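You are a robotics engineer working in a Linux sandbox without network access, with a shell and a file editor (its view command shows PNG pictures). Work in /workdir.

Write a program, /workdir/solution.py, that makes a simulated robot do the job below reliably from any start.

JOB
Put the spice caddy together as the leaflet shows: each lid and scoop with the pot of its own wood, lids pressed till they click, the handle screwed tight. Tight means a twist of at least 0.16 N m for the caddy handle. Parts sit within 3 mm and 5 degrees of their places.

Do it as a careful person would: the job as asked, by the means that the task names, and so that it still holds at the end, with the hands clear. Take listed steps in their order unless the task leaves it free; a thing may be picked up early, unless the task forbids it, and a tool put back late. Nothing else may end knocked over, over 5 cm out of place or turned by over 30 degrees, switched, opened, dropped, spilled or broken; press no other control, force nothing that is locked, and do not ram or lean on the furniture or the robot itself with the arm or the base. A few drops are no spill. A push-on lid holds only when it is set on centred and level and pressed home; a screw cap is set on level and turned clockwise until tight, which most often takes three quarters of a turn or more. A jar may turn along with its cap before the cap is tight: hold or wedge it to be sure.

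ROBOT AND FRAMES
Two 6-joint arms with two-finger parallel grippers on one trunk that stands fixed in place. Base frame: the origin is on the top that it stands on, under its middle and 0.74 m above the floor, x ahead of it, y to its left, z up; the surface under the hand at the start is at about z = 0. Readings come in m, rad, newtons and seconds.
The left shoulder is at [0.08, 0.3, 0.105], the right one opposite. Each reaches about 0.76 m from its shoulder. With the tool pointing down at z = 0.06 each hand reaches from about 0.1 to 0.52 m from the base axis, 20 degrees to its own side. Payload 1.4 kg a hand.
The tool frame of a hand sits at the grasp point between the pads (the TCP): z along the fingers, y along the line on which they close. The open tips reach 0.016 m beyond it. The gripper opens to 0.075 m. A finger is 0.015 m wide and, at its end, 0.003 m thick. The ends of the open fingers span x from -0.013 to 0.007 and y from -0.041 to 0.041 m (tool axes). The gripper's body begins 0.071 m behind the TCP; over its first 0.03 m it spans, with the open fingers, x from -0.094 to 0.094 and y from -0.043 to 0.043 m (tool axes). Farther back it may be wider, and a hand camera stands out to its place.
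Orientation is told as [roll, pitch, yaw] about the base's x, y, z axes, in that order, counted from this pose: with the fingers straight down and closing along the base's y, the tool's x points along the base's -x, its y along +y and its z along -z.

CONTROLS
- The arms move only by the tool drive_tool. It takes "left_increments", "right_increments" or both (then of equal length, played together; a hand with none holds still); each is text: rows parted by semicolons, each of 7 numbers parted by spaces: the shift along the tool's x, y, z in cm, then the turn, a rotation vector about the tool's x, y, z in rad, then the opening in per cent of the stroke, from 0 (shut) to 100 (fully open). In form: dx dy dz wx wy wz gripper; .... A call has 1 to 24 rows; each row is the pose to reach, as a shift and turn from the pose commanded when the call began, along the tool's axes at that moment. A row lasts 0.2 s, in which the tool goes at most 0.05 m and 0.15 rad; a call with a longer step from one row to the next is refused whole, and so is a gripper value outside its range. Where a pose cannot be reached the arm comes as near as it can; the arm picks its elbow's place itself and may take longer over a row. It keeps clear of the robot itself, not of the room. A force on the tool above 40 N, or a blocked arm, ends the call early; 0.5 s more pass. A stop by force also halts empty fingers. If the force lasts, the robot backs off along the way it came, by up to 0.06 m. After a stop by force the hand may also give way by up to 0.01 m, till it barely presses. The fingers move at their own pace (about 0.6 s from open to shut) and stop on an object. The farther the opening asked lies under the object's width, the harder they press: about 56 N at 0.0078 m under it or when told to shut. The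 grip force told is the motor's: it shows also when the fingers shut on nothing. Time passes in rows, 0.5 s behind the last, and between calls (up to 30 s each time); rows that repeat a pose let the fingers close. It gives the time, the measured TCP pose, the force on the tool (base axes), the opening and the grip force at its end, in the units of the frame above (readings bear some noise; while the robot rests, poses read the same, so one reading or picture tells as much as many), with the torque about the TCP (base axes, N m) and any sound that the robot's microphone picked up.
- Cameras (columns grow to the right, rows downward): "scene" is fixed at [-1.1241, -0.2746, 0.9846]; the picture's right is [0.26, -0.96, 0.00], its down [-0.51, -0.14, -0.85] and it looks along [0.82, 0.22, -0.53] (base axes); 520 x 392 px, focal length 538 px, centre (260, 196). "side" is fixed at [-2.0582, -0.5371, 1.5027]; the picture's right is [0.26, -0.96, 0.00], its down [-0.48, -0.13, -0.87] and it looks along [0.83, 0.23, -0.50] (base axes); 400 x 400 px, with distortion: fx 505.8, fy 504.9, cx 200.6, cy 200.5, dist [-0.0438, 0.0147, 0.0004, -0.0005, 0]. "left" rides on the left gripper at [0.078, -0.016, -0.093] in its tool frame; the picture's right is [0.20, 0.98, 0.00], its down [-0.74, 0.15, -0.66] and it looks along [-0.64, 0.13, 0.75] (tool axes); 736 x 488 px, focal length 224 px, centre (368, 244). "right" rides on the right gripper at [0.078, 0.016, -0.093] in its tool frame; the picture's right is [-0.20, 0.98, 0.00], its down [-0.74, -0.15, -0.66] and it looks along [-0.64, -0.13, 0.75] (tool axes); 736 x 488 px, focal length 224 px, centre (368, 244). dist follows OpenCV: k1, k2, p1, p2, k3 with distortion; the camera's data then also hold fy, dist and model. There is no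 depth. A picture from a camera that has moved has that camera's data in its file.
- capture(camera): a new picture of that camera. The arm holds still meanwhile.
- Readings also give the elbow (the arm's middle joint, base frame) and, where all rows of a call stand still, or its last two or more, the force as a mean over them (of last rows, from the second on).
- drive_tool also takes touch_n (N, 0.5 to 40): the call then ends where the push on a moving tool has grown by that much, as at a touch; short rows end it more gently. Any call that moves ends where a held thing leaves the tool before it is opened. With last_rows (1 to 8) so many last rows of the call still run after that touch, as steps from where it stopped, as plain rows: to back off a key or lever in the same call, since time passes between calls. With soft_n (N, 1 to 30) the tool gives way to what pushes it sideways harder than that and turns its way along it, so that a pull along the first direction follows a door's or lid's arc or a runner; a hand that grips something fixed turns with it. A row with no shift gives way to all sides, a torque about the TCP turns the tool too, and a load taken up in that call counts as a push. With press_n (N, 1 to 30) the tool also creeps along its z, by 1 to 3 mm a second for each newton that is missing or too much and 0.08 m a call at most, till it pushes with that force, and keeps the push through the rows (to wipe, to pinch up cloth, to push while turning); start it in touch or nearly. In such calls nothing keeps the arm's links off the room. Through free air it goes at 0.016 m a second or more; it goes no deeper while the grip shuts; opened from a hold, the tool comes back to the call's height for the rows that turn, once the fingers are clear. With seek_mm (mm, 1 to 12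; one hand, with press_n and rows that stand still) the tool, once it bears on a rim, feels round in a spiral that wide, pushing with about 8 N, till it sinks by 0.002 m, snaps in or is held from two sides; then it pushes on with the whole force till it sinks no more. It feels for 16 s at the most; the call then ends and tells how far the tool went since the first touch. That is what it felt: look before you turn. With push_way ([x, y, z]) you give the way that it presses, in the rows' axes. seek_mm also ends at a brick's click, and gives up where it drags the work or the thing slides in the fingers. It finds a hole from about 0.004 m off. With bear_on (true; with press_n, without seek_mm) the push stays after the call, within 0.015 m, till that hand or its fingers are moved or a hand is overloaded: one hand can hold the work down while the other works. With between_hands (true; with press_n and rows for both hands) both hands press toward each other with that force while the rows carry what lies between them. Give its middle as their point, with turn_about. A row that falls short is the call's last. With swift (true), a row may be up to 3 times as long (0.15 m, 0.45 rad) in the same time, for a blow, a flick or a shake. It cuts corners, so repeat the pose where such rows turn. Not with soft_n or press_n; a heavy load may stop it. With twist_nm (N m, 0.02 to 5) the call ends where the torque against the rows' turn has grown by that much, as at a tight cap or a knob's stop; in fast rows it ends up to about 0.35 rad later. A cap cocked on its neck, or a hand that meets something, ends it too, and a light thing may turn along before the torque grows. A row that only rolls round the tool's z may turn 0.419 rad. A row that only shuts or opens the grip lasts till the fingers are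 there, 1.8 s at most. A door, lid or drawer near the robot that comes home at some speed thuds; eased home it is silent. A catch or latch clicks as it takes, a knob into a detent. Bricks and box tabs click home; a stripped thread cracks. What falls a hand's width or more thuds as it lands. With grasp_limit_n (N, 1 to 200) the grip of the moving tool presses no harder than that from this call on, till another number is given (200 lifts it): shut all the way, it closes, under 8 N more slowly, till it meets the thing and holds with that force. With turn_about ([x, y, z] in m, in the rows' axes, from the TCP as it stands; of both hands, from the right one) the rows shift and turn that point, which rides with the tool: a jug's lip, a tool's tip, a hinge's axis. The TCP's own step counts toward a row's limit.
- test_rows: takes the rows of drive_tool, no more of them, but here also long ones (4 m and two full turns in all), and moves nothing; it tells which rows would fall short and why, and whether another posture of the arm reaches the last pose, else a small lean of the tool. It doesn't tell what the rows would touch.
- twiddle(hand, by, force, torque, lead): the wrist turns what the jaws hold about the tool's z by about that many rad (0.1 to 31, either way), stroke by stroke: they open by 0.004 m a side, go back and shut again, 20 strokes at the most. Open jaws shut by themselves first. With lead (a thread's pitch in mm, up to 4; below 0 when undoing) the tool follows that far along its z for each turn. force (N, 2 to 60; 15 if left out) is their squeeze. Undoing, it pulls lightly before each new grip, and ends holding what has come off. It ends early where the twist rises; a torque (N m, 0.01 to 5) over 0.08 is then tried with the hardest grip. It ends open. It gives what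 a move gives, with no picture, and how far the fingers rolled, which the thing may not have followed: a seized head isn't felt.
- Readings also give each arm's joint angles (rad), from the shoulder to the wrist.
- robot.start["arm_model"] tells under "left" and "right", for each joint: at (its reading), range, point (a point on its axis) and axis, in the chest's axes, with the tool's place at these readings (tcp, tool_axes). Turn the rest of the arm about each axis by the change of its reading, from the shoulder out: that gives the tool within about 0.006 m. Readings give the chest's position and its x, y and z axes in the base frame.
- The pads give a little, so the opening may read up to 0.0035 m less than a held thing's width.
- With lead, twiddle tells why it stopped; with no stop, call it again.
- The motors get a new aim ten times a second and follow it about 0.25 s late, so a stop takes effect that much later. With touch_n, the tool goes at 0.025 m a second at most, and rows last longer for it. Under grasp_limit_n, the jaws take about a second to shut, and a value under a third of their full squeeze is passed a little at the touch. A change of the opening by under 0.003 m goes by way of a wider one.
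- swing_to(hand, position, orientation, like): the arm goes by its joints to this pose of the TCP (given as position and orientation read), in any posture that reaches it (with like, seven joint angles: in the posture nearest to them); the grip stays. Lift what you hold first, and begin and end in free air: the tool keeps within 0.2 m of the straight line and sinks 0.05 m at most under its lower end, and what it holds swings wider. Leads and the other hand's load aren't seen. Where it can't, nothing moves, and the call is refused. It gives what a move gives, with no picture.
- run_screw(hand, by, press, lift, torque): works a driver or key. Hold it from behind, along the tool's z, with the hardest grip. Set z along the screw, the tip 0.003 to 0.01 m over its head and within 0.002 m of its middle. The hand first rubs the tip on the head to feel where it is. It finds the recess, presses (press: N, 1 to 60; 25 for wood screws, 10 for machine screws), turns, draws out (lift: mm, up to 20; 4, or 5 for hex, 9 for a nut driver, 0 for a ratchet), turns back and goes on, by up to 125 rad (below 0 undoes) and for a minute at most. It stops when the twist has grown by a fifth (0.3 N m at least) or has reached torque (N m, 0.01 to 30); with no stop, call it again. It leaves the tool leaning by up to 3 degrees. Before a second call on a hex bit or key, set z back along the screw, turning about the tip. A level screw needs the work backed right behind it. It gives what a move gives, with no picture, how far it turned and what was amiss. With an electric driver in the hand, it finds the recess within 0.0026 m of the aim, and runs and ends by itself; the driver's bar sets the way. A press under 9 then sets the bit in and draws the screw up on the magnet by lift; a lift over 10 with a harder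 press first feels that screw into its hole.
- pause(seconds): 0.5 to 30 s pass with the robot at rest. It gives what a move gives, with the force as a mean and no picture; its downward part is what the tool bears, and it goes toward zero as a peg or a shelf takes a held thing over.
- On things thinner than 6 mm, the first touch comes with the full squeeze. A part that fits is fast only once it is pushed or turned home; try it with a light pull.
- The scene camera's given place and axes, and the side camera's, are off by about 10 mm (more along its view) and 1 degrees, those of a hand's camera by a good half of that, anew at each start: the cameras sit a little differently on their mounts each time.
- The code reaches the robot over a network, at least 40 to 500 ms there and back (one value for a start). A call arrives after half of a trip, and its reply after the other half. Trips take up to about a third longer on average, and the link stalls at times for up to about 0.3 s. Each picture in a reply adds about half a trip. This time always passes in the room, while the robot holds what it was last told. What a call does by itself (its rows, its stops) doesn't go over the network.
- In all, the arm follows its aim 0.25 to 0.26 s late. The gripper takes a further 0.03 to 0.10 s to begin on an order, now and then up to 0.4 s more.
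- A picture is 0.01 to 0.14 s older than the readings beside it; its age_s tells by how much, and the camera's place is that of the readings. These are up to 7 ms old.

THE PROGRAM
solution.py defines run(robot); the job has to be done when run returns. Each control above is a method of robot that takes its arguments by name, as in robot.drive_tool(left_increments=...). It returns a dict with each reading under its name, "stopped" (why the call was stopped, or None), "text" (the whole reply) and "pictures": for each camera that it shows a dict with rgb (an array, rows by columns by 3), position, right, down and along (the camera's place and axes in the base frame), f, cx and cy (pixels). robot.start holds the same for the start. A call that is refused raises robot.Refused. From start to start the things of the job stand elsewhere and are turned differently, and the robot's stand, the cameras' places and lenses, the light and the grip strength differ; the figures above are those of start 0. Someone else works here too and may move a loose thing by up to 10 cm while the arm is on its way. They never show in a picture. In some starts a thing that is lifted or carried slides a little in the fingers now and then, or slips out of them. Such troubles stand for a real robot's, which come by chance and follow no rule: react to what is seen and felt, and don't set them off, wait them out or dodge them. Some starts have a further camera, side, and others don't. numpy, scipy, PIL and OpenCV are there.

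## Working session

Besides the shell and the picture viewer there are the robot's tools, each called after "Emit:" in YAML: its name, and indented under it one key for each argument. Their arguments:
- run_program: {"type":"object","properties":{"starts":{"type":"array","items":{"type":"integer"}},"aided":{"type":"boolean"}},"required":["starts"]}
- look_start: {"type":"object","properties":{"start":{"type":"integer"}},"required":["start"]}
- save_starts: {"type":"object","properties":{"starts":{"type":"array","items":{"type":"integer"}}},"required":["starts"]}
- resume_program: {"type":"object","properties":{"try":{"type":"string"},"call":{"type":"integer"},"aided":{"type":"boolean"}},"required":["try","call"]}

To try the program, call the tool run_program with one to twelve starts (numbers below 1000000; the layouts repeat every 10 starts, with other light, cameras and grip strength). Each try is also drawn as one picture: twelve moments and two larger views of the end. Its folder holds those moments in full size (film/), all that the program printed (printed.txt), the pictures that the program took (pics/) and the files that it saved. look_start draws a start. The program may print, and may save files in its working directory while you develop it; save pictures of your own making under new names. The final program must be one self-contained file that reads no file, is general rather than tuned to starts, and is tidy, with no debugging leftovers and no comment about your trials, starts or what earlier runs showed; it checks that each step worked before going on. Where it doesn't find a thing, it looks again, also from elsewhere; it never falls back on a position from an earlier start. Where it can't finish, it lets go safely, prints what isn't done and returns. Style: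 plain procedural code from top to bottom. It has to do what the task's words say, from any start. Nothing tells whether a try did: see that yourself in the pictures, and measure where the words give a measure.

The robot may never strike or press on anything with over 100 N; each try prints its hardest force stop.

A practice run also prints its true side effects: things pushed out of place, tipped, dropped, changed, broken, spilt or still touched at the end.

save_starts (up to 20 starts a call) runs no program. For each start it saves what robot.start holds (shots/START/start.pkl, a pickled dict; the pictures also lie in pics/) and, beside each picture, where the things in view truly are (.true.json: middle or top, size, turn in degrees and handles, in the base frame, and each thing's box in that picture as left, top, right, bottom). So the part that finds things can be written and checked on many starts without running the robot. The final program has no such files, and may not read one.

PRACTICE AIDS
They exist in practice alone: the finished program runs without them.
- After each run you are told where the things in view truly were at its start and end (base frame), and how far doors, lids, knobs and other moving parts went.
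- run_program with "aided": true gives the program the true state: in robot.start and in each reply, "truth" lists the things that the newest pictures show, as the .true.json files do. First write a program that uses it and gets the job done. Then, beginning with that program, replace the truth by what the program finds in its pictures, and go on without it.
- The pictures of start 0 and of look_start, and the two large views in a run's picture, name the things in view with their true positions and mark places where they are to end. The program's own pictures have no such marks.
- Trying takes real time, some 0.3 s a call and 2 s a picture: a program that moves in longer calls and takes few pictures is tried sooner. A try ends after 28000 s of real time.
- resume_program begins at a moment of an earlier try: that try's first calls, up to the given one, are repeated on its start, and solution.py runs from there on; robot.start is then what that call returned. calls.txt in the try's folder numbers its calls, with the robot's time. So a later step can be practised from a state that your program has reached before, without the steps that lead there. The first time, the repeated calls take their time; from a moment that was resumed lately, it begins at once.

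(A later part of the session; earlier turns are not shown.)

View /workdir/runs/003_start4/film.png

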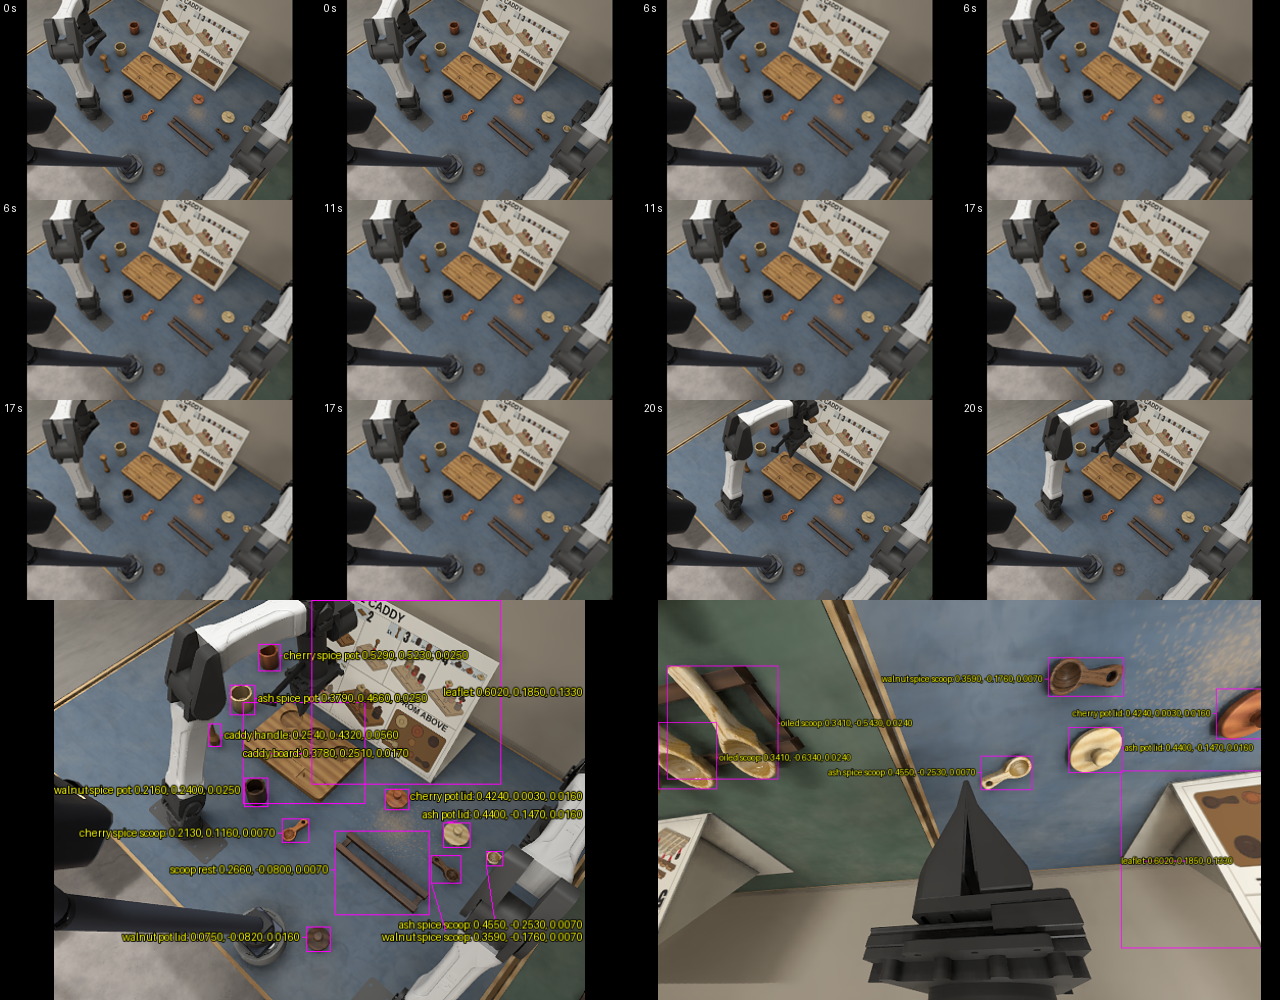

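```bash
cd /workdir/dev; cat > kin0.py <<'EOF'
import numpy as np, pickle
from scipy.spatial.transform import Rotation as Ro
def fk(m,q):
    R=np.eye(3); t=np.zeros(3); out=[]
    for i in range(7):
        a=np.array(m['axis'][i]); p=np.array(m['point'][i])
        out.append((R@p+t,R@a))
        if np.linalg.norm(a)<.5: continue
        Ri=Ro.from_rotvec(a/np.linalg.norm(a)*(q[i]-m['at'][i])).as_matrix()
        t=t+R@(p-Ri@p); R=R@Ri
    return R@np.array(m['tcp'])+t, R@np.array(m['tool_axes']).T, out
np.set_printoptions(precision=4,suppress=True,linewidth=150)
for s in (0,4,7):
  d=pickle.load(open(f'../shots/{s}/start.pkl','rb'))
  for h in ('left','right'):
    m=d['arm_model'][h]
    p,R,o=fk(m,[0,0,0,np.pi/2,np.pi/2,np.pi/2,0])
    print(h,p,R.ravel())
    if s==0:
      for x in o: print('   ',x[0],x[1])
EOF
python3 kin0.py
```

```text
left [0.281  0.3    0.0837] [-1.     -0.     -0.     -0.0001  1.      0.0001  0.      0.0001 -1.    ]
    [ 0.06    0.3    -0.0409] [ 0.  0. -1.]
    [0.08 0.3  0.  ] [0. 1. 0.]
    [0.08 0.3  0.  ] [0. 0. 0.]
    [0.08  0.3   0.264] [ 0.  1. -0.]
    [0.325  0.3    0.3241] [ 0.  1. -0.]
    [0.3645 0.3    0.2501] [ 1.0001 -0.      0.    ]
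    [0.325  0.3    0.2148] [ 0.     -0.0001  1.    ]
right [ 0.281  -0.3     0.0837] [-1.     -0.0001 -0.0001 -0.0001  1.      0.      0.0001  0.     -1.    ]
    [ 0.06   -0.3    -0.0409] [0. 0. 1.]
    [ 0.08 -0.3   0.  ] [-0.0001  1.      0.    ]
    [ 0.08 -0.3   0.  ] [0. 0. 0.]
    [ 0.08   -0.3     0.2641] [-0.0001  1.     -0.    ]
    [ 0.325 -0.3    0.324] [-0.0001  1.     -0.    ]
    [ 0.3645 -0.3     0.25  ] [-1.     -0.0001  0.0001]
    [ 0.325  -0.3     0.2147] [-0.0001  0.     -1.    ]
left [0.2809 0.3    0.0838] [-1.      0.0001 -0.      0.      1.      0.      0.      0.     -1.    ]
right [ 0.281  -0.3     0.0838] [-1.      0.     -0.0001  0.      1.      0.0001  0.0001  0.     -1.    ]
left [0.281  0.3    0.0837] [-1.     -0.     -0.0001 -0.0001  1.     -0.      0.0001 -0.     -1.    ]
right [ 0.281  -0.3     0.0837] [-1.      0.0001 -0.      0.0001  1.     -0.     -0.      0.     -1.    ]
```

```bash
cd /workdir; python3 -c "
import cv2,numpy as np
P='runs/003_start4/pics/'
ims=[cv2.imread(P+f)[::-1,::-1] for f in ['005_left.png','012_left.png','023_left.png','007_right.png','014_right.png','021_right.png']]
cv2.imwrite('pics/m0.png',np.hstack([np.vstack(ims[:3]),np.vstack(ims[3:])]))
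"
```

```text
(no output)
```

View /workdir/pics/m0.png

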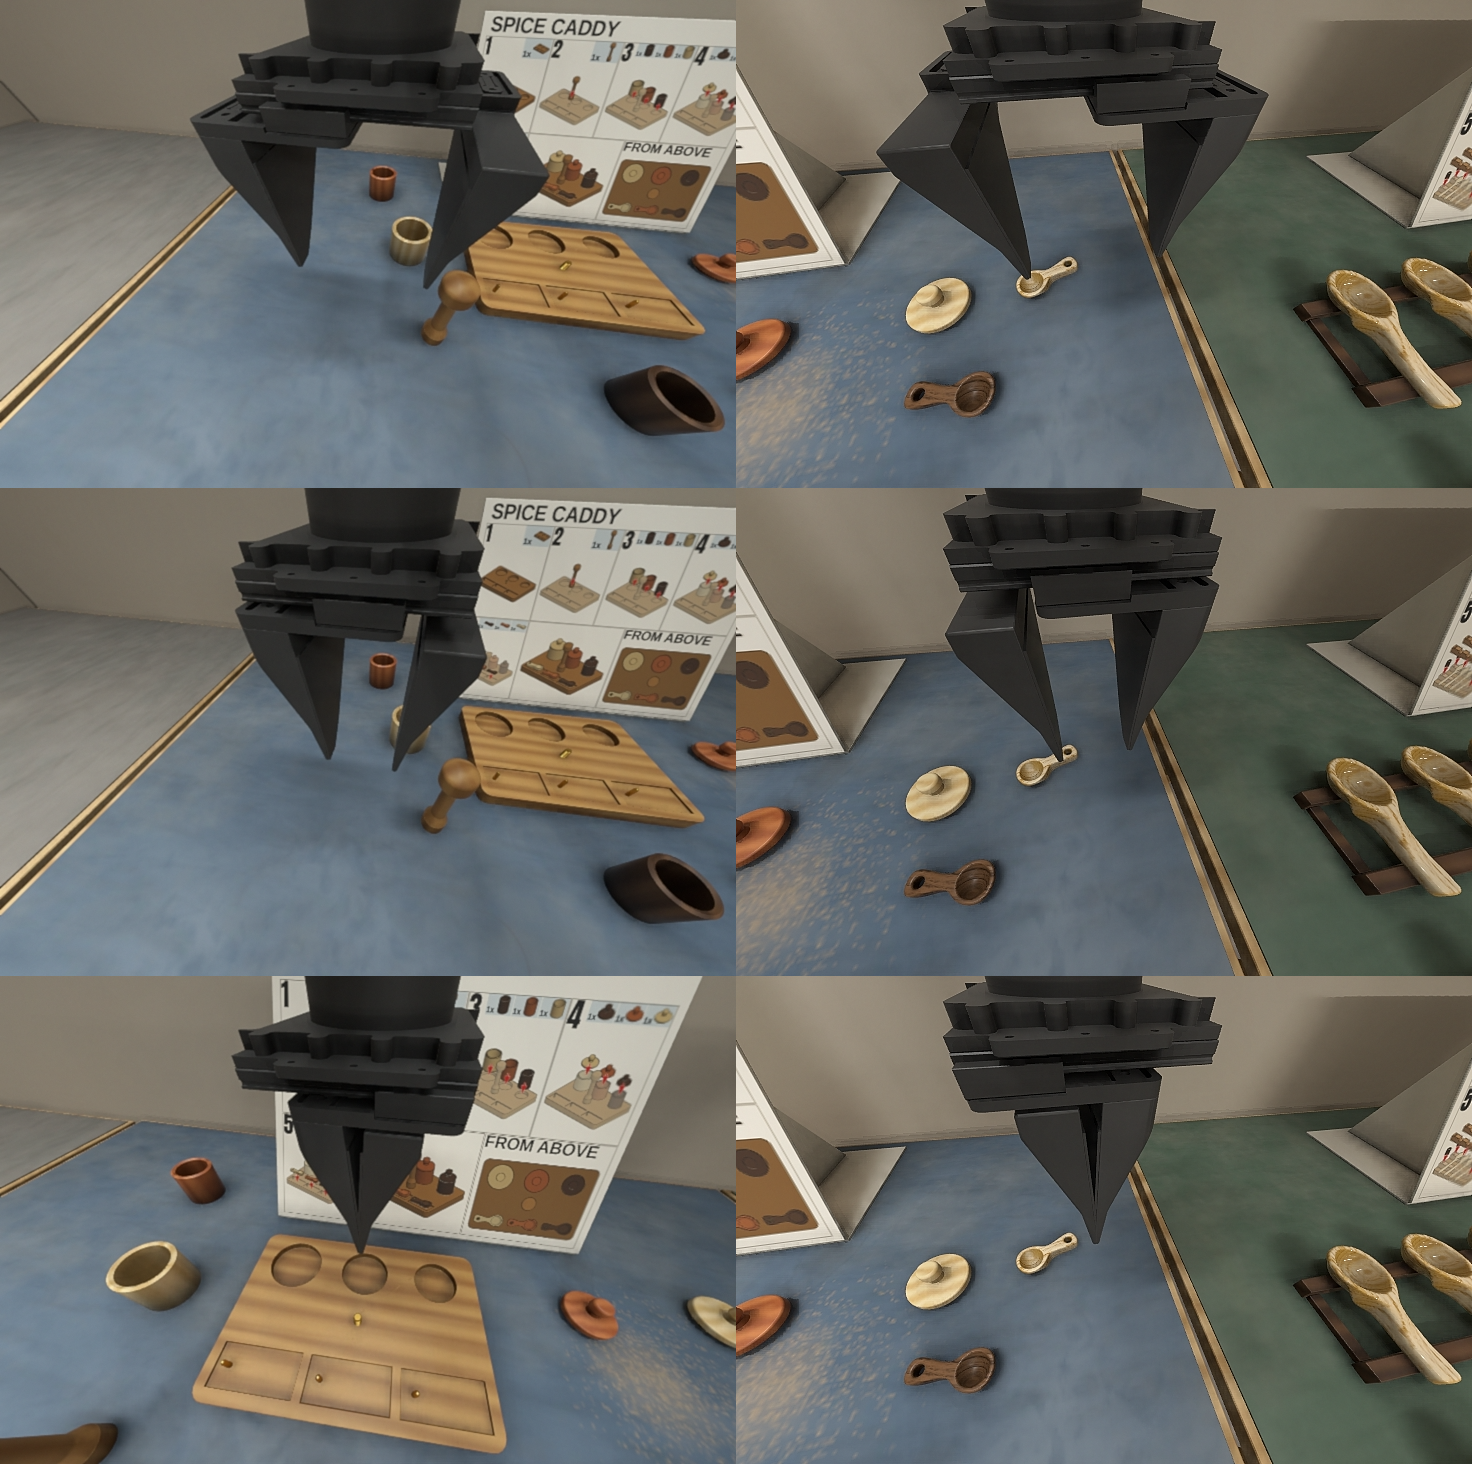

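```bash
cd /workdir/dev; cat > lib.py <<'EOF'
import numpy as np, pickle
from scipy.spatial.transform import Rotation as Ro
np.set_printoptions(precision=4,suppress=True,linewidth=170)
R0=np.diag([-1.,1,-1])
def Rx(a): c,s=np.cos(a),np.sin(a); return np.array([[1,0,0],[0,c,-s],[0,s,c]])
def Ry(a): c,s=np.cos(a),np.sin(a); return np.array([[c,0,s],[0,1,0],[-s,0,c]])
def Rz(a): c,s=np.cos(a),np.sin(a); return np.array([[c,-s,0],[s,c,0],[0,0,1]])
def pose(r,h): return np.array(r[h+'_position']), Ro.from_euler('xyz',r[h+'_orientation']).as_matrix()@R0
def ori(R): return Ro.from_matrix(R@R0.T).as_euler('xyz')
def tool(yaw,pitch=0,roll=0):
    "pitch>0: fingers point forward/out"
    return Rz(yaw)@Ry(-pitch)@Rx(roll)@R0
SIDE={'left':1,'right':-1}
L1=.264; L2=np.hypot(.245,.06); A2=np.arctan2(.06,.245); L3=.074; TCP=np.array([.044,0,.1664])
LO=np.array([-2.583,-1.536,.035,-1.536,.035,-2.059]); HI=np.array([3.019,2.059,3.054,1.536,3.107,2.059])
def fk(h,q):
    s=SIDE[h]
    A=Rz(-s*q[0]); p=np.array([.06,.3*s,.105])+A@[.02,0,0]; pts=[p]
    p=p+A@Ry(q[1])@[0,0,L1]; pts.append(p)
    p=p+A@Ry(q[1]+q[2]-A2)@[0,0,L2]; pts.append(p)
    B=A@Ry(q[1]+q[2]+q[3]-np.pi)
    p=p+B@[0,0,-L3]; pts.append(p)
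    R=B@Rx(s*(q[4]-np.pi/2))@Rz(s*q[5])@R0
    return p+R@TCP,R,pts
def ik(h,p,R):
    s=SIDE[h]
    W=p-R@TCP-np.array([.06,.3*s,.105])
    az=np.arctan2(W[1],W[0])
    M=Rz(-az)@R@R0.T
    b=np.arcsin(-np.clip(M[1,2],-1,1)); a=np.arctan2(M[0,2],M[2,2]); c=np.arctan2(M[1,0],M[1,1])
    r=np.hypot(W[0],W[1])-.02+L3*np.sin(a); z=W[2]+L3*np.cos(a)
    d=np.hypot(r,z); cs=(d*d-L1*L1-L2*L2)/(2*L1*L2)
    if cs>1: return None
    e=np.arccos(max(cs,-1))
    q1=np.arctan2(r,z)-np.arctan2(L2*np.sin(e),L1+L2*np.cos(e))
    q2=e+A2
    return np.array([-s*az,q1,q2,a+np.pi-q1-q2,s*b+np.pi/2,s*c])
def ok(q,m=0): return q is not None and (q>LO+m).all() and (q<HI-m).all()
def joints(r,h): return np.delete(np.array(r[h+'_joint angles']),2)
class Bot:
    def __init__(s,robot):
        s.robot=robot; s.last=robot.start; s.log=[('start',robot.start)]
        s.cmd={h:pose(robot.start,h) for h in SIDE}; s.g={h:min(100,robot.start[h+'_opening']/.00075) for h in SIDE}
    def note(s,t,r):
        if 'left_position' in r: s.last=r
        s.log.append((t,r)); return r
    def swing(s,h,p,R):
        q=ik(h,np.array(p),R)
        assert ok(q),q
        r=s.robot.swing_to(hand=h,position=list(map(float,p)),orientation=list(map(float,ori(R))),like=list(map(float,np.insert(q,2,0))))
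        s.cmd[h]=(np.array(p,float),R); return s.note('swing',r)
    def move(s,h,p,R=None,g=None,step=.03,hold=0,**kw):
        p0,Ra=s.cmd[h]; p=np.array(p,float)
        if R is None: R=Ra
        if g is not None: s.g[h]=g
        d=Ra.T@(p-p0); w=Ro.from_matrix(Ra.T@R).as_rotvec()
        n=int(min(24-hold,max(1,np.ceil(np.linalg.norm(d)/step),np.ceil(np.linalg.norm(w)/.12))))
        rows=';'.join(' '.join('%.4f'%v for v in [*(d*100*min(k,n)/n),*(w*min(k,n)/n),s.g[h]]) for k in range(1,n+1+hold))
        r=s.robot.drive_tool(**{h+'_increments':rows},**kw)
        s.cmd[h]=(p,R)
        if r['stopped']: print('stopped:',r['stopped']); s.cmd[h]=pose(r,h)
        return s.note('move',r)
    def rel(s,h,d,**kw): return s.move(h,s.cmd[h][0]+np.array(d),**kw)
    def grip(s,h,g,**kw): return s.move(h,s.cmd[h][0],g=g,**kw)
    def cap(s,c,tag=''):
        r=s.robot.capture(camera=c); r=dict(r); r['state']={k:v for k,v in s.last.items() if k!='pictures'}; r['cam']=c; r['tag']=tag; r['cmd']=dict(s.cmd)
        s.log.append(('cap',r)); return r['pictures'][c]
    def save(s): pickle.dump(s.log,open('log.pkl','wb'))
if __name__=='__main__':
    for st in (0,4,5):
        d=pickle.load(open(f'../shots/{st}/start.pkl','rb'))
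        for h in SIDE:
            p,R=pose(d,h); print(ik(h,p,R),joints(d,h), fk(h,joints(d,h))[0]-p)
    rng=np.random.default_rng(0)
    from kin0 import fk as fk0
    for h in SIDE:
        q=np.array([.3,.5,1.2,.7,1.1,.8]); p,R,_=fk(h,q); print(ik(h,p,R)); p0,R1,_=fk0(d['arm_model'][h],np.insert(q,2,0)); print(p-p0,np.abs(R-R1).max())
    for pitch in (0,15,30,45,60,75,90):
        print('pitch',pitch)
        for z in (.02,.06,.1,.14,.18,.22,.26,.3):
            rs=[r for r in np.arange(0,.8,.005) if ok(ik('left',np.array([.06+r,.3,z]),tool(0,np.radians(pitch))),.02)]
            print('   z',z,(round(min(rs),3),round(max(rs),3)) if rs else None,end='')
        print()
EOF
python3 lib.py | tail -26
```

```text
    [ 0.08   -0.3     0.2641] [-0.0001  1.     -0.    ]
    [ 0.325 -0.3    0.324] [-0.0001  1.     -0.    ]
    [ 0.3645 -0.3     0.25  ] [-1.     -0.0001  0.0001]
    [ 0.325  -0.3     0.2147] [-0.0001  0.     -1.    ]
left [0.2809 0.3    0.0838] [-1.      0.0001 -0.      0.      1.      0.      0.      0.     -1.    ]
right [ 0.281  -0.3     0.0838] [-1.      0.     -0.0001  0.      1.      0.0001  0.0001  0.     -1.    ]
left [0.281  0.3    0.0837] [-1.     -0.     -0.0001 -0.0001  1.     -0.      0.0001 -0.     -1.    ]
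right [ 0.281  -0.3     0.0837] [-1.      0.0001 -0.      0.0001  1.     -0.     -0.      0.     -1.    ]
[0.3 0.5 1.2 0.7 1.1 0.8]
[-0.0001 -0.0001  0.1049] 0.0001694899077308576
[0.3 0.5 1.2 0.7 1.1 0.8]
[-0.      0.0001  0.1048] 0.00018062482879660502
pitch 0
   z 0.02 (np.float64(0.0), np.float64(0.46))   z 0.06 (np.float64(0.01), np.float64(0.44))   z 0.1 (np.float64(0.04), np.float64(0.405))   z 0.14 (np.float64(0.095), np.float64(0.355))   z 0.18 None   z 0.22 None   z 0.26 None   z 0.3 None
pitch 15
   z 0.02 (np.float64(0.01), np.float64(0.53))   z 0.06 (np.float64(0.02), np.float64(0.515))   z 0.1 (np.float64(0.04), np.float64(0.495))   z 0.14 (np.float64(0.065), np.float64(0.465))   z 0.18 (np.float64(0.11), np.float64(0.425))   z 0.22 (np.float64(0.185), np.float64(0.35))   z 0.26 None   z 0.3 None
pitch 30
   z 0.02 (np.float64(0.055), np.float64(0.595))   z 0.06 (np.float64(0.05), np.float64(0.58))   z 0.1 (np.float64(0.05), np.float64(0.565))   z 0.14 (np.float64(0.05), np.float64(0.545))   z 0.18 (np.float64(0.075), np.float64(0.515))   z 0.22 (np.float64(0.105), np.float64(0.485))   z 0.26 (np.float64(0.15), np.float64(0.435))   z 0.3 (np.float64(0.255), np.float64(0.33))
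pitch 45
   z 0.02 (np.float64(0.13), np.float64(0.66))   z 0.06 (np.float64(0.105), np.float64(0.65))   z 0.1 (np.float64(0.09), np.float64(0.635))   z 0.14 (np.float64(0.09), np.float64(0.615))   z 0.18 (np.float64(0.09), np.float64(0.595))   z 0.22 (np.float64(0.09), np.float64(0.565))   z 0.26 (np.float64(0.09), np.float64(0.53))   z 0.3 (np.float64(0.12), np.float64(0.485))
pitch 60
   z 0.02 (np.float64(0.26), np.float64(0.715))   z 0.06 (np.float64(0.175), np.float64(0.705))   z 0.1 (np.float64(0.155), np.float64(0.695))   z 0.14 (np.float64(0.125), np.float64(0.68))   z 0.18 (np.float64(0.125), np.float64(0.665))   z 0.22 (np.float64(0.125), np.float64(0.64))   z 0.26 (np.float64(0.125), np.float64(0.615))   z 0.3 (np.float64(0.125), np.float64(0.58))
pitch 75
   z 0.02 (np.float64(0.33), np.float64(0.755))   z 0.06 (np.float64(0.31), np.float64(0.75))   z 0.1 (np.float64(0.215), np.float64(0.745))   z 0.14 (np.float64(0.2), np.float64(0.735))   z 0.18 (np.float64(0.17), np.float64(0.72))   z 0.22 (np.float64(0.15), np.float64(0.705))   z 0.26 (np.float64(0.15), np.float64(0.685))   z 0.3 (np.float64(0.15), np.float64(0.66))
pitch 90
   z 0.02 (np.float64(0.51), np.float64(0.775))   z 0.06 (np.float64(0.445), np.float64(0.775))   z 0.1 (np.float64(0.345), np.float64(0.775))   z 0.14 (np.float64(0.305), np.float64(0.77))   z 0.18 (np.float64(0.23), np.float64(0.76))   z 0.22 (np.float64(0.205), np.float64(0.75))   z 0.26 (np.float64(0.17), np.float64(0.735))   z 0.3 (np.float64(0.17), np.float64(0.715))
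```

```bash
cd /workdir; cat > solution.py <<'EOF'
import sys; sys.path.insert(0,'/workdir/dev')
from lib import *
d=np.radians
def run(robot):
    b=Bot(robot)
    try:
        b.rel('left',[0,0,.03])
        b.swing('left',[.3,.35,.17],tool(0,d(15)))
        b.grip('left',0)
        for p,y,pt,ro in [([.42,.25,.15],0,10,0),([.44,.25,.11],0,0,0),([.41,.2,.14],-40,0,0),([.39,.17,.13],-80,0,0),([.39,.2,.2],-60,25,0),([.42,.25,.2],0,20,0),([.4,.3,.13],40,0,0),([.38,.3,.12],80,0,0),([.40,.25,.13],0,0,20),([.40,.25,.13],0,0,-20),([.38,.25,.07],0,0,0),([.35,.25,.07],0,0,0),([.35,.19,.07],-60,0,0),([.44,.25,.07],0,10,0),([.3,.25,.14],0,30,0)]:
            R=tool(d(y),d(pt),d(ro))
            if not ok(ik('left',np.array(p),R)): print('skip',p); continue
            r=b.move('left',p,R,hold=2); print(p,pose(r,'left')[0]-p,r['left_ft_force'])
            b.cap('left','board')
        b.move('left',[.3,.2,.14],tool(0,0))
        b.move('left',[.3,.08,.1],tool(0,0),g=100)
        b.swing('right',[.3,-.22,.2],tool(d(70),d(40)))
        b.swing('right',[.28,-.13,.16],tool(d(85),d(40)))
        for y in (0,-45,-90,-135,45):
            b.move('left',[.3,.08,.1],tool(d(y),0),hold=2)
            b.cap('right','gripper'); b.cap('left','x')
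        b.cap('scene')
        b.move('left',[.3,.08,.1],tool(0,0),hold=2)
        for ax in range(3):
            for sg in (1,-1):
                o=[]
                for k in range(10):
                    r=b.rel('left',np.eye(3)[ax]*sg*.001); o.append((pose(r,'left')[0]-b.cmd['left'][0])*1000)
                print(ax,sg); print(np.array(o).T.round(1))
    finally: b.save()
EOF
```

```text
(no output)
```

Emit:
run_program:
  starts: [4]
  aided: true

```text
start 4: the program ran to its end; ended at 155 s after 112 calls; force stops 0; side effects: none; picture: runs/004_start4/film.png
truly, at the start (base frame, m): caddy board middle [0.378, 0.251, 0.017], turned -88.0 degrees; ash spice pot middle [0.379, 0.466, 0.025], turned 27.0 degrees; ash spice scoop middle [0.455, -0.253, 0.007], turned 118.0 degrees; cherry spice pot middle [0.529, 0.523, 0.025], turned -146.0 degrees; cherry spice scoop middle [0.213, 0.116, 0.007], turned 179.0 degrees; walnut spice pot middle [0.216, 0.24, 0.025], turned -170.0 degrees; walnut spice scoop middle [0.359, -0.176, 0.007], turned -99.0 degrees; ash pot lid middle [0.44, -0.147, 0.016], turned 146.0 degrees; cherry pot lid middle [0.424, 0.003, 0.016], turned -40.0 degrees; walnut pot lid middle [0.075, -0.082, 0.016], turned -30.0 degrees; caddy handle middle [0.254, 0.432, 0.056], turned 166.0 degrees; oiled scoop middle [0.341, -0.543, 0.024], turned 0.0 degrees; scoop rest middle [0.266, -0.08, 0.007], turned -90.0 degrees; oiled spoon middle [0.158, -0.531, 0.02], turned 0.0 degrees; oiled scoop middle [0.341, -0.634, 0.024], turned 0.0 degrees; oiled scoop rest middle [0.336, -0.635, 0.007], turned -90.0 degrees
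truly, at the end (base frame, m): caddy board middle [0.372, 0.195, 0.017], turned -88.0 degrees; ash spice pot middle [0.379, 0.466, 0.025], turned 27.0 degrees; ash spice scoop middle [0.455, -0.253, 0.007], turned 118.0 degrees; cherry spice pot middle [0.529, 0.523, 0.025], turned -146.0 degrees; cherry spice scoop middle [0.213, 0.116, 0.007], turned 179.0 degrees; walnut spice pot middle [0.216, 0.24, 0.025], turned -170.0 degrees; walnut spice scoop middle [0.359, -0.176, 0.007], turned -99.0 degrees; ash pot lid middle [0.44, -0.147, 0.016], turned 146.0 degrees; cherry pot lid middle [0.424, 0.003, 0.016], turned -40.0 degrees; walnut pot lid middle [0.075, -0.082, 0.016], turned -30.0 degrees; caddy handle middle [0.254, 0.432, 0.056], turned 166.0 degrees; scoop rest middle [0.266, -0.08, 0.007], turned -90.0 degrees; leaflet middle [0.602, 0.185, 0.133], turned -89.0 degrees; oiled spoon middle [0.158, -0.531, 0.02], turned 0.0 degrees; oiled scoop middle [0.341, -0.543, 0.024], turned 0.0 degrees
[0.42, 0.25, 0.15] [-0.0013 -0.0001  0.    ] [-1.9, 1.6, -1.9]
[0.44, 0.25, 0.11] [-0.0038  0.0005  0.0012] [-4.7, 0.9, -2.1]
[0.41, 0.2, 0.14] [ 0.0016  0.001  -0.0049] [0.3, -0.4, 0.5]
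[0.39, 0.17, 0.13] [ 0.0013  0.0011 -0.0026] [1.3, -0.9, 1.3]
[0.39, 0.2, 0.2] [ 0.0014 -0.0003 -0.0021] [1.3, -0.8, 2.0]
[0.42, 0.25, 0.2] [-0.002  -0.0022  0.0005] [-2.5, 0.7, -2.0]
[0.4, 0.3, 0.13] [0.0028 0.     0.0026] [-0.1, -0.4, -0.6]
[0.38, 0.3, 0.12] [ 0.0011 -0.0005 -0.0024] [2.4, -1.1, 0.5]
skip [0.4, 0.25, 0.13]
[0.4, 0.25, 0.13] [-0.0006  0.0032  0.0013] [-3.3, -0.6, -2.1]
[0.38, 0.25, 0.07] [ 0.0011 -0.0003 -0.0007] [3.0, 0.1, -0.3]
[0.35, 0.25, 0.07] [ 0.0004 -0.0004 -0.0009] [2.6, -0.3, 0.6]
[0.35, 0.19, 0.07] [-0.0022  0.0009  0.0004] [-3.0, 0.2, -0.7]
[0.44, 0.25, 0.07] [-0.0028 -0.0015  0.0015] [-1.5, 0.3, -0.1]
[0.3, 0.25, 0.14] [ 0.0025 -0.0012  0.0007] [1.6, 1.2, 0.6]
0 1
[[-0.4 -0.7 -1.2 -1.2 -0.8 -1.2 -1.6 -1.6 -1.9 -2.5]
 [ 1.4  1.   0.7  0.5  0.3  0.   0.  -0.3 -0.5 -0.7]
 [ 0.5  0.2 -0.2  0.4  0.  -0.2  0.2 -0.2  0.3 -0.1]]
0 -1
[[-1.4 -0.3  0.4  1.1  2.2  1.   1.   1.7  1.   1.1]
 [-0.3 -0.5 -0.7 -1.  -1.4 -0.3  0.4  0.3  0.8  0.8]
 [ 0.   0.   0.1  0.1  0.3 -1.6 -2.5 -2.2 -2.  -2. ]]
1 1
[[ 0.5  0.2  0.2 -0.2 -0.5 -0.9 -1.2 -1.1 -0.4 -0.2]
 [ 0.4  0.4 -0.5 -0.4 -0.9 -1.4 -1.5 -1.8 -1.2 -1.6]
 [-2.1 -2.2 -2.2 -2.3 -2.2 -2.1 -1.8 -1.6 -1.5 -1.3]]
1 -1
[[ 0.1 -0.3 -0.6 -0.9 -1.  -1.1 -1.2 -0.5 -1.  -1.4]
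 [-0.9 -0.3  0.5  1.2  1.6  2.7  3.5  3.   2.8  2.4]
 [-1.4 -1.4 -1.5 -1.2 -1.5 -1.4 -1.4  0.   0.   0.7]]
2 1
[[-0.7 -0.2 -0.6 -0.1  0.8  0.6  0.5  0.1  0.  -0.4]
 [ 1.9  1.8  1.9  1.3  1.   0.9  1.   1.1  1.3  1.6]
 [ 0.   0.2 -0.2 -0.   0.5  0.3  0.3  0.2  0.1 -0.7]]
2 -1
[[ 0.  -0.1  0.4  0.2  0.8  0.7  1.   0.8  1.6  1.1]
 [ 1.7  1.3  1.8  1.1  0.5  0.5  0.4  0.3 -0.3  0.2]
 [ 0.4  1.3  2.2  3.1  3.7  4.7  4.6  4.4  4.8  4.9]]
```

```bash
cd /workdir/dev; cat > view.py <<'EOF'
import sys,pickle,cv2,numpy as np
def caps(run):
    log=pickle.load(open(f'/workdir/runs/{run}/log.pkl','rb'))
    return [r for t,r in log if t=='cap']
def sheet(ims,cols,name='m0',scale=1.0):
    ims=[cv2.resize(i,None,fx=scale,fy=scale,interpolation=cv2.INTER_CUBIC if scale>1 else cv2.INTER_AREA) if scale!=1 else i for i in ims]
    h=max(i.shape[0] for i in ims); w=max(i.shape[1] for i in ims)
    rows=-(-len(ims)//cols); out=np.zeros((h*rows,w*cols,3),np.uint8)
    for k,i in enumerate(ims):
        y,x=k//cols*h,k%cols*w; out[y:y+i.shape[0],x:x+i.shape[1]]=i
        cv2.putText(out,str(k),(x+4,y+18),0,.6,(255,255,0),2)
    cv2.imwrite(f'/workdir/pics/{name}.png',out[:,:,::-1])
def up(r): 
    im=r['pictures'][r['cam']]['rgb']; return im[::-1,::-1].copy() if r['cam'] in('left','right') else im
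EOF
python3 -c "
from view import *
c=caps('004_start4')
for r in c: print(r['tag'],r['state']['time_s'],[t['centre'] for t in r['truth'] if t['name']=='caddy board'])
sheet([up(r) for r in c if r['tag']=='board'],4,'m0',.7)
sheet([up(r) for r in c if r['tag']=='gripper' or r['cam']=='scene'],3,'m1',.9)
"
```

```text
board 7.3 [[0.378, 0.251, 0.017]]
board 9.7 [[0.378, 0.251, 0.017]]
board 12.9 [[0.378, 0.251, 0.017]]
board 16.2 [[0.378, 0.251, 0.017]]
board 19.2 [[0.378, 0.251, 0.017]]
board 23.1 [[0.378, 0.251, 0.017]]
board 26.5 [[0.378, 0.251, 0.017]]
board 29.9 [[0.378, 0.251, 0.017]]
board 34.3 [[0.378, 0.251, 0.017]]
board 37.0 [[0.372, 0.195, 0.017]]
board 39.6 [[0.372, 0.195, 0.017]]
board 43.5 [[0.372, 0.195, 0.017]]
board 47.4 [[0.372, 0.195, 0.017]]
board 50.6 [[0.372, 0.195, 0.017]]
gripper 59.9 [[0.372, 0.195, 0.017]]
x 59.9 [[0.372, 0.195, 0.017]]
gripper 64.1 [[0.372, 0.195, 0.017]]
x 64.1 [[0.372, 0.195, 0.017]]
gripper 68.2 [[0.372, 0.195, 0.017]]
x 68.2 [[0.372, 0.195, 0.017]]
gripper 72.3 [[0.372, 0.195, 0.017]]
x 72.3 [[0.372, 0.195, 0.017]]
gripper 79.6 [[0.372, 0.195, 0.017]]
x 79.6 [[0.372, 0.195, 0.017]]
 79.6 [[0.372, 0.195, 0.017]]
```

View /workdir/pics/m0.png

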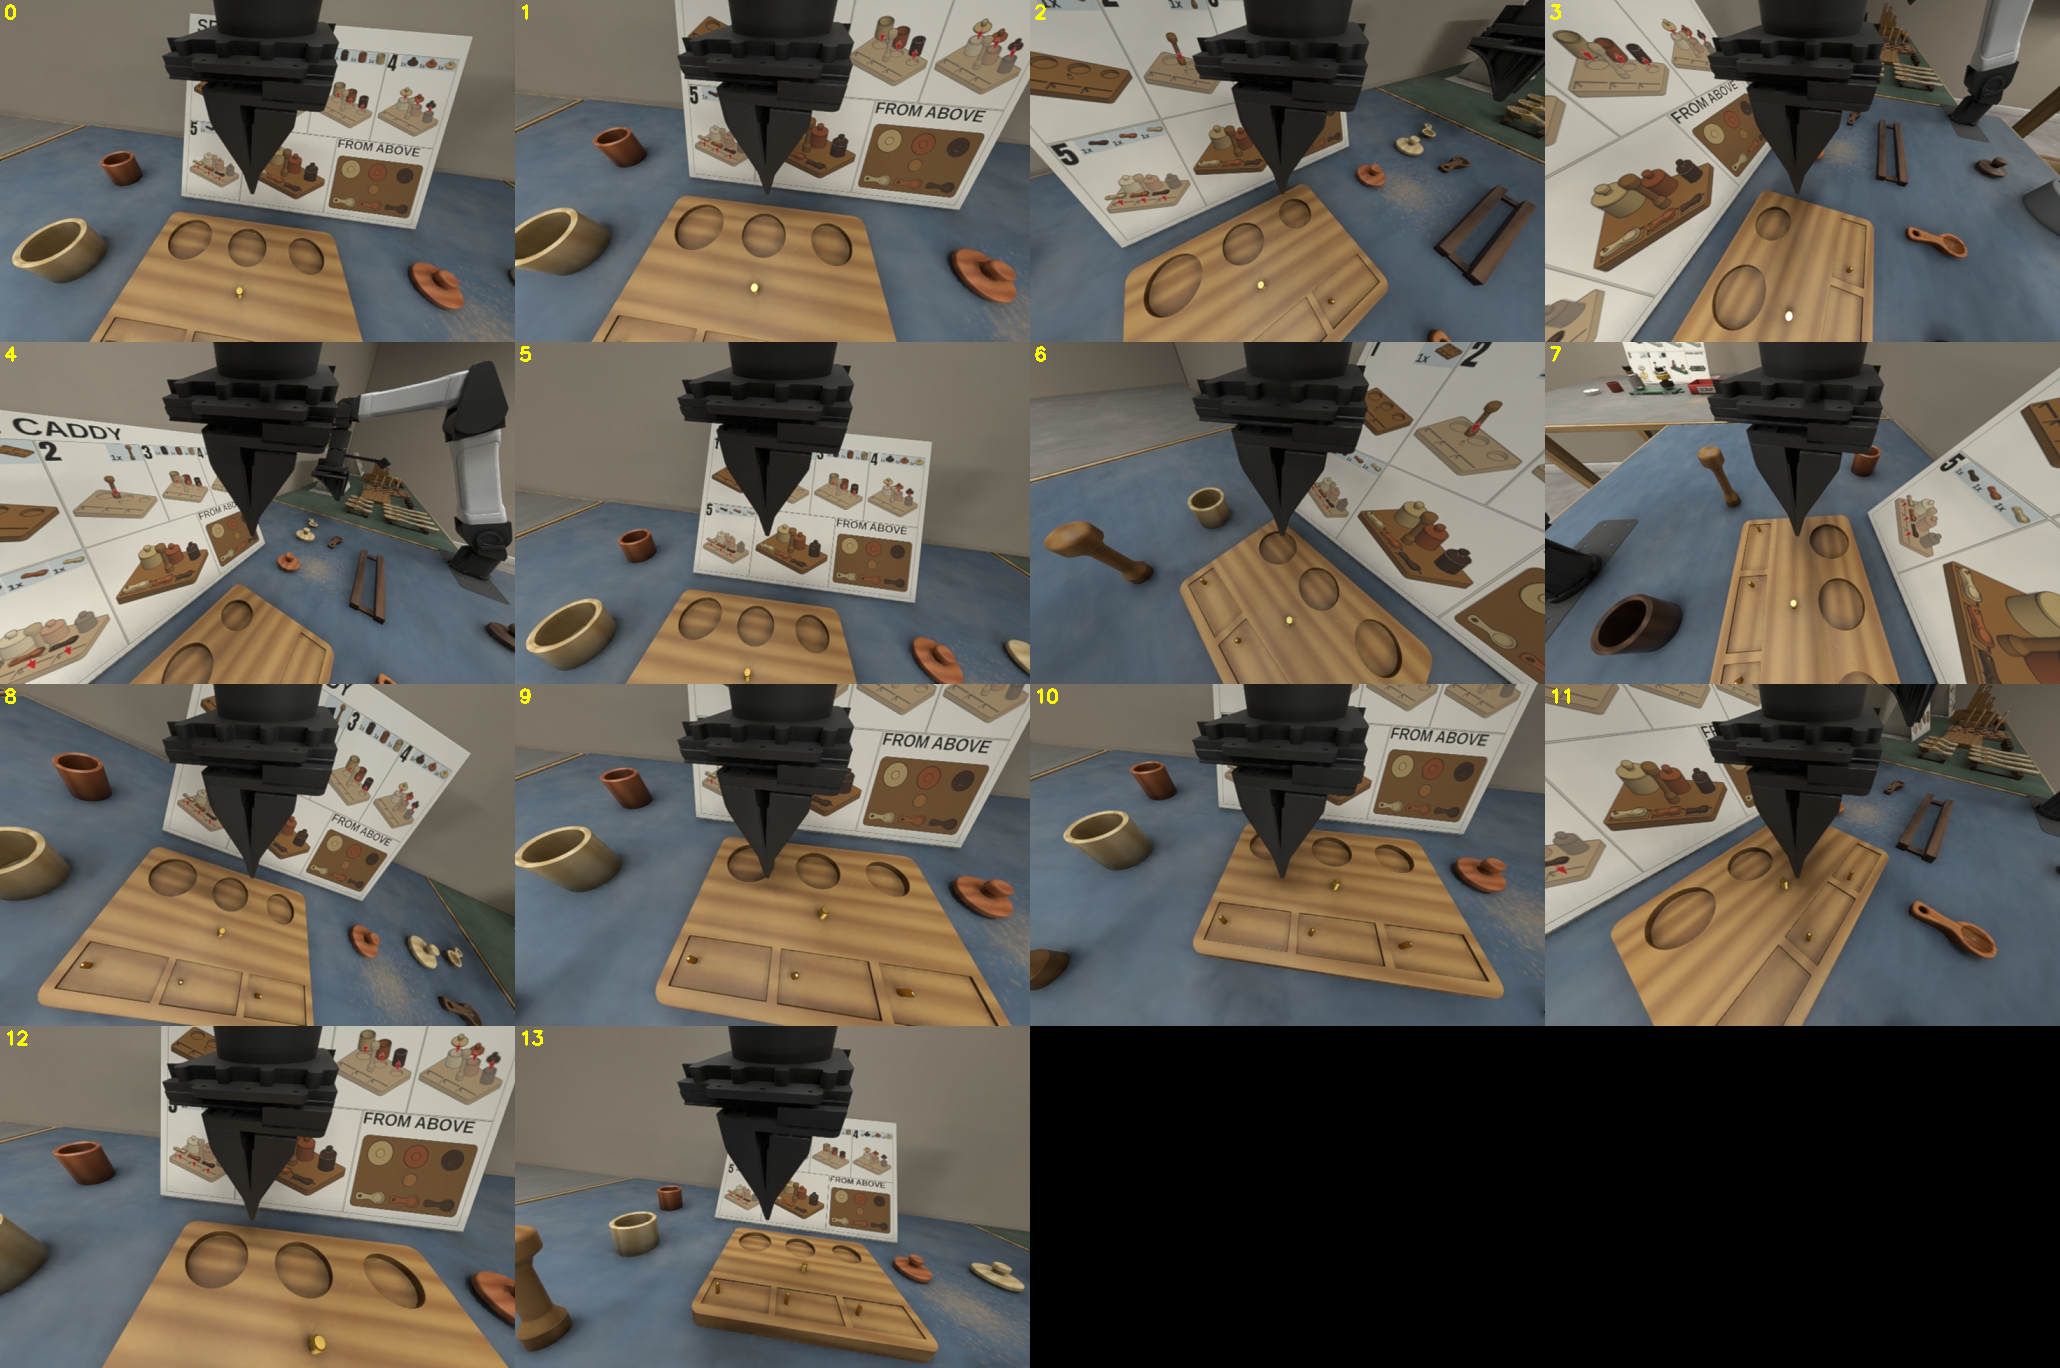

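View /workdir/pics/m1.png

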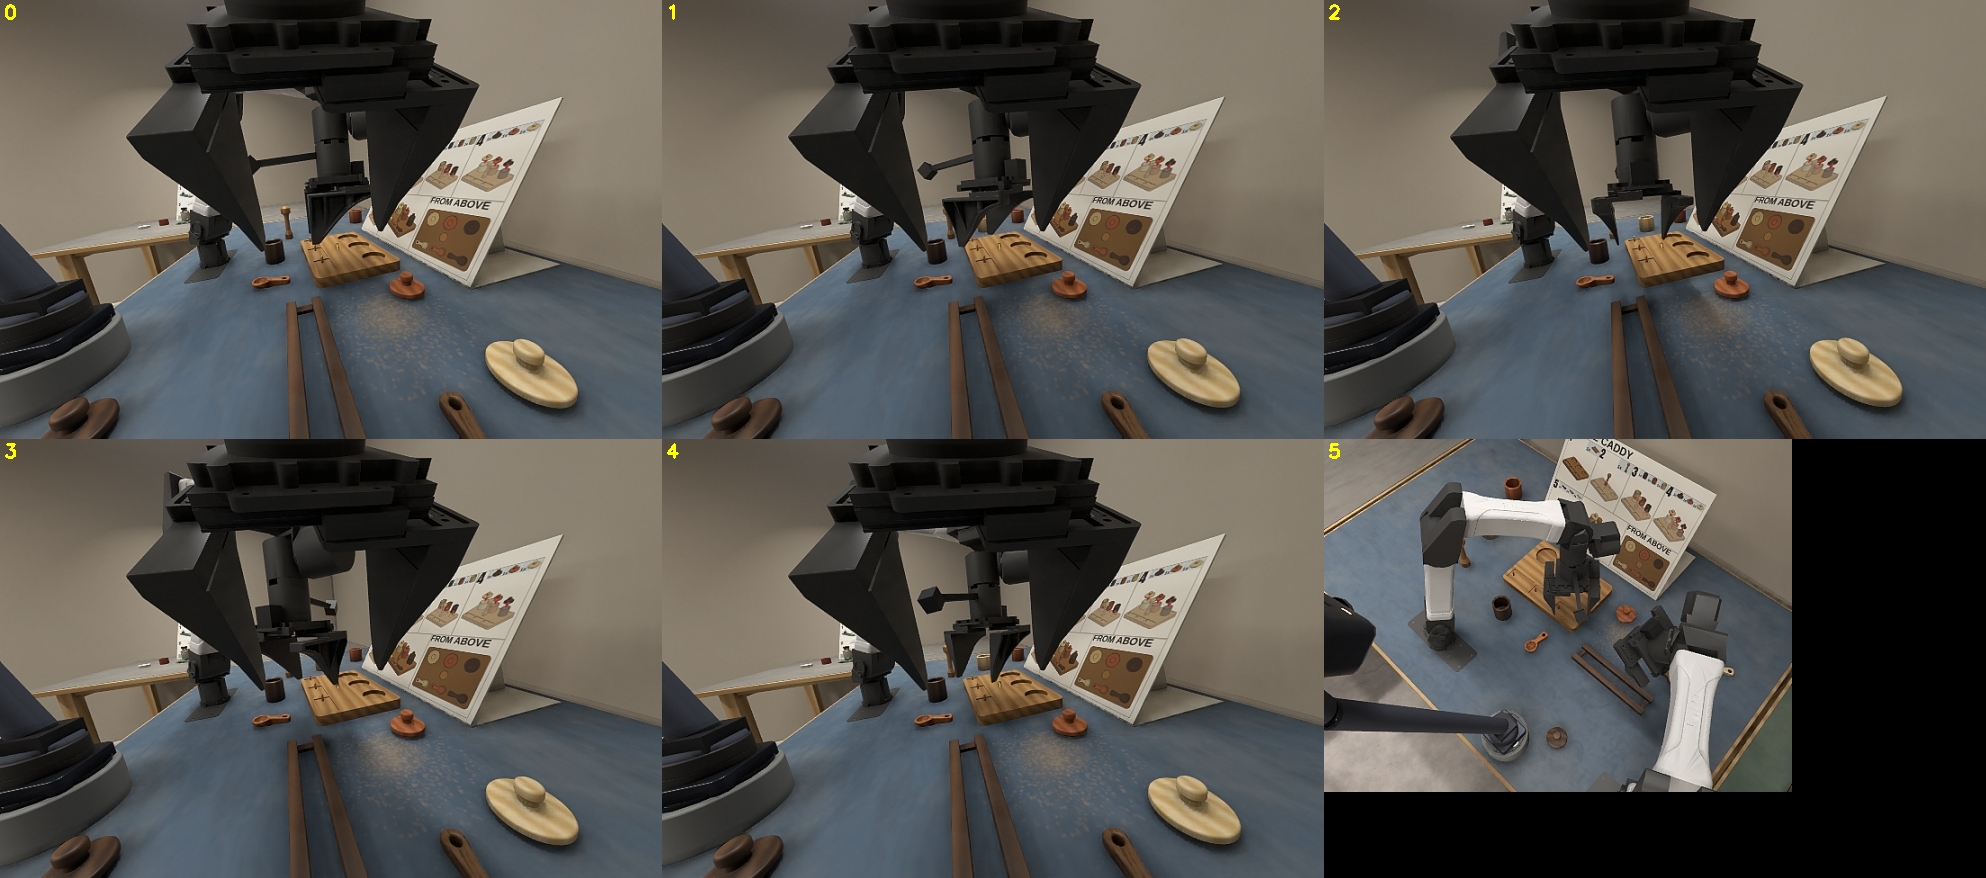

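```bash
cd /workdir/dev; cat >> view.py <<'EOF'
def camR(p): return np.array([p['right'],p['down'],p['along']]).T
def proj(p,X):
    c=(np.asarray(X,float)-p['position'])@camR(p); return c[...,:2]/c[...,2:]*p['f']+[p['cx'],p['cy']]
def rect(p,O,U,V,ur,vr,res=.0005):
    "resample the picture on a plane"
    u=np.arange(ur[0],ur[1],res); v=np.arange(vr[1],vr[0],-res)
    X=np.asarray(O)+u[None,:,None]*np.asarray(U)+v[:,None,None]*np.asarray(V)
    px=(proj(p,X)-.5).astype(np.float32)
    return cv2.remap(p['rgb'],px[...,0],px[...,1],cv2.INTER_CUBIC)
def grid(im,ur,vr,res=.0005,step=.01,lab=2):
    im=im.copy(); o=im.copy()
    for k in range(int(np.ceil(ur[0]/step)),int(ur[1]/step)+1):
        x=int(round((k*step-ur[0])/res)); cv2.line(o,(x,0),(x,im.shape[0]),(0,255,0) if k else (255,0,0),1)
    for k in range(int(np.ceil(vr[0]/step)),int(vr[1]/step)+1):
        y=int(round((vr[1]-k*step)/res)); cv2.line(o,(0,y),(im.shape[1],y),(0,255,0) if k else (255,0,0),1)
    im=cv2.addWeighted(im,.75,o,.25,0)
    for k in range(int(np.ceil(ur[0]/step)),int(ur[1]/step)+1):
        if k%lab==0: cv2.putText(im,'%g'%round(k*step*1000),(int((k*step-ur[0])/res)-10,im.shape[0]-4),0,.4,(255,255,0),1)
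    for k in range(int(np.ceil(vr[0]/step)),int(vr[1]/step)+1):
        if k%lab==0: cv2.putText(im,'%g'%round(k*step*1000),(2,int((vr[1]-k*step)/res)+4),0,.4,(255,255,0),1)
    return im
EOF
python3 -c "
from view import *
from lib import *
c=[r for r in caps('004_start4') if r['tag']=='gripper']
ims=[]
for k,ax in ((0,0),(2,1),(3,0),(4,0)):
    r=c[k]; p=r['pictures']['right']; P,R=pose(r['state'],'left')
    p['rgb']=(255*(p['rgb']/255.)**.5).astype(np.uint8)
    O=P if ax==0 else P-R[:,0]*.02
    ur=(-.14,.12) if ax==0 else (-.13,.13); vr=(-.04,.27)
    ims.append(grid(rect(p,O,R[:,ax],-R[:,2],ur,vr,.0004),ur,vr,.0004))
sheet(ims[:3],3)
"
```

```text
(no output)
```

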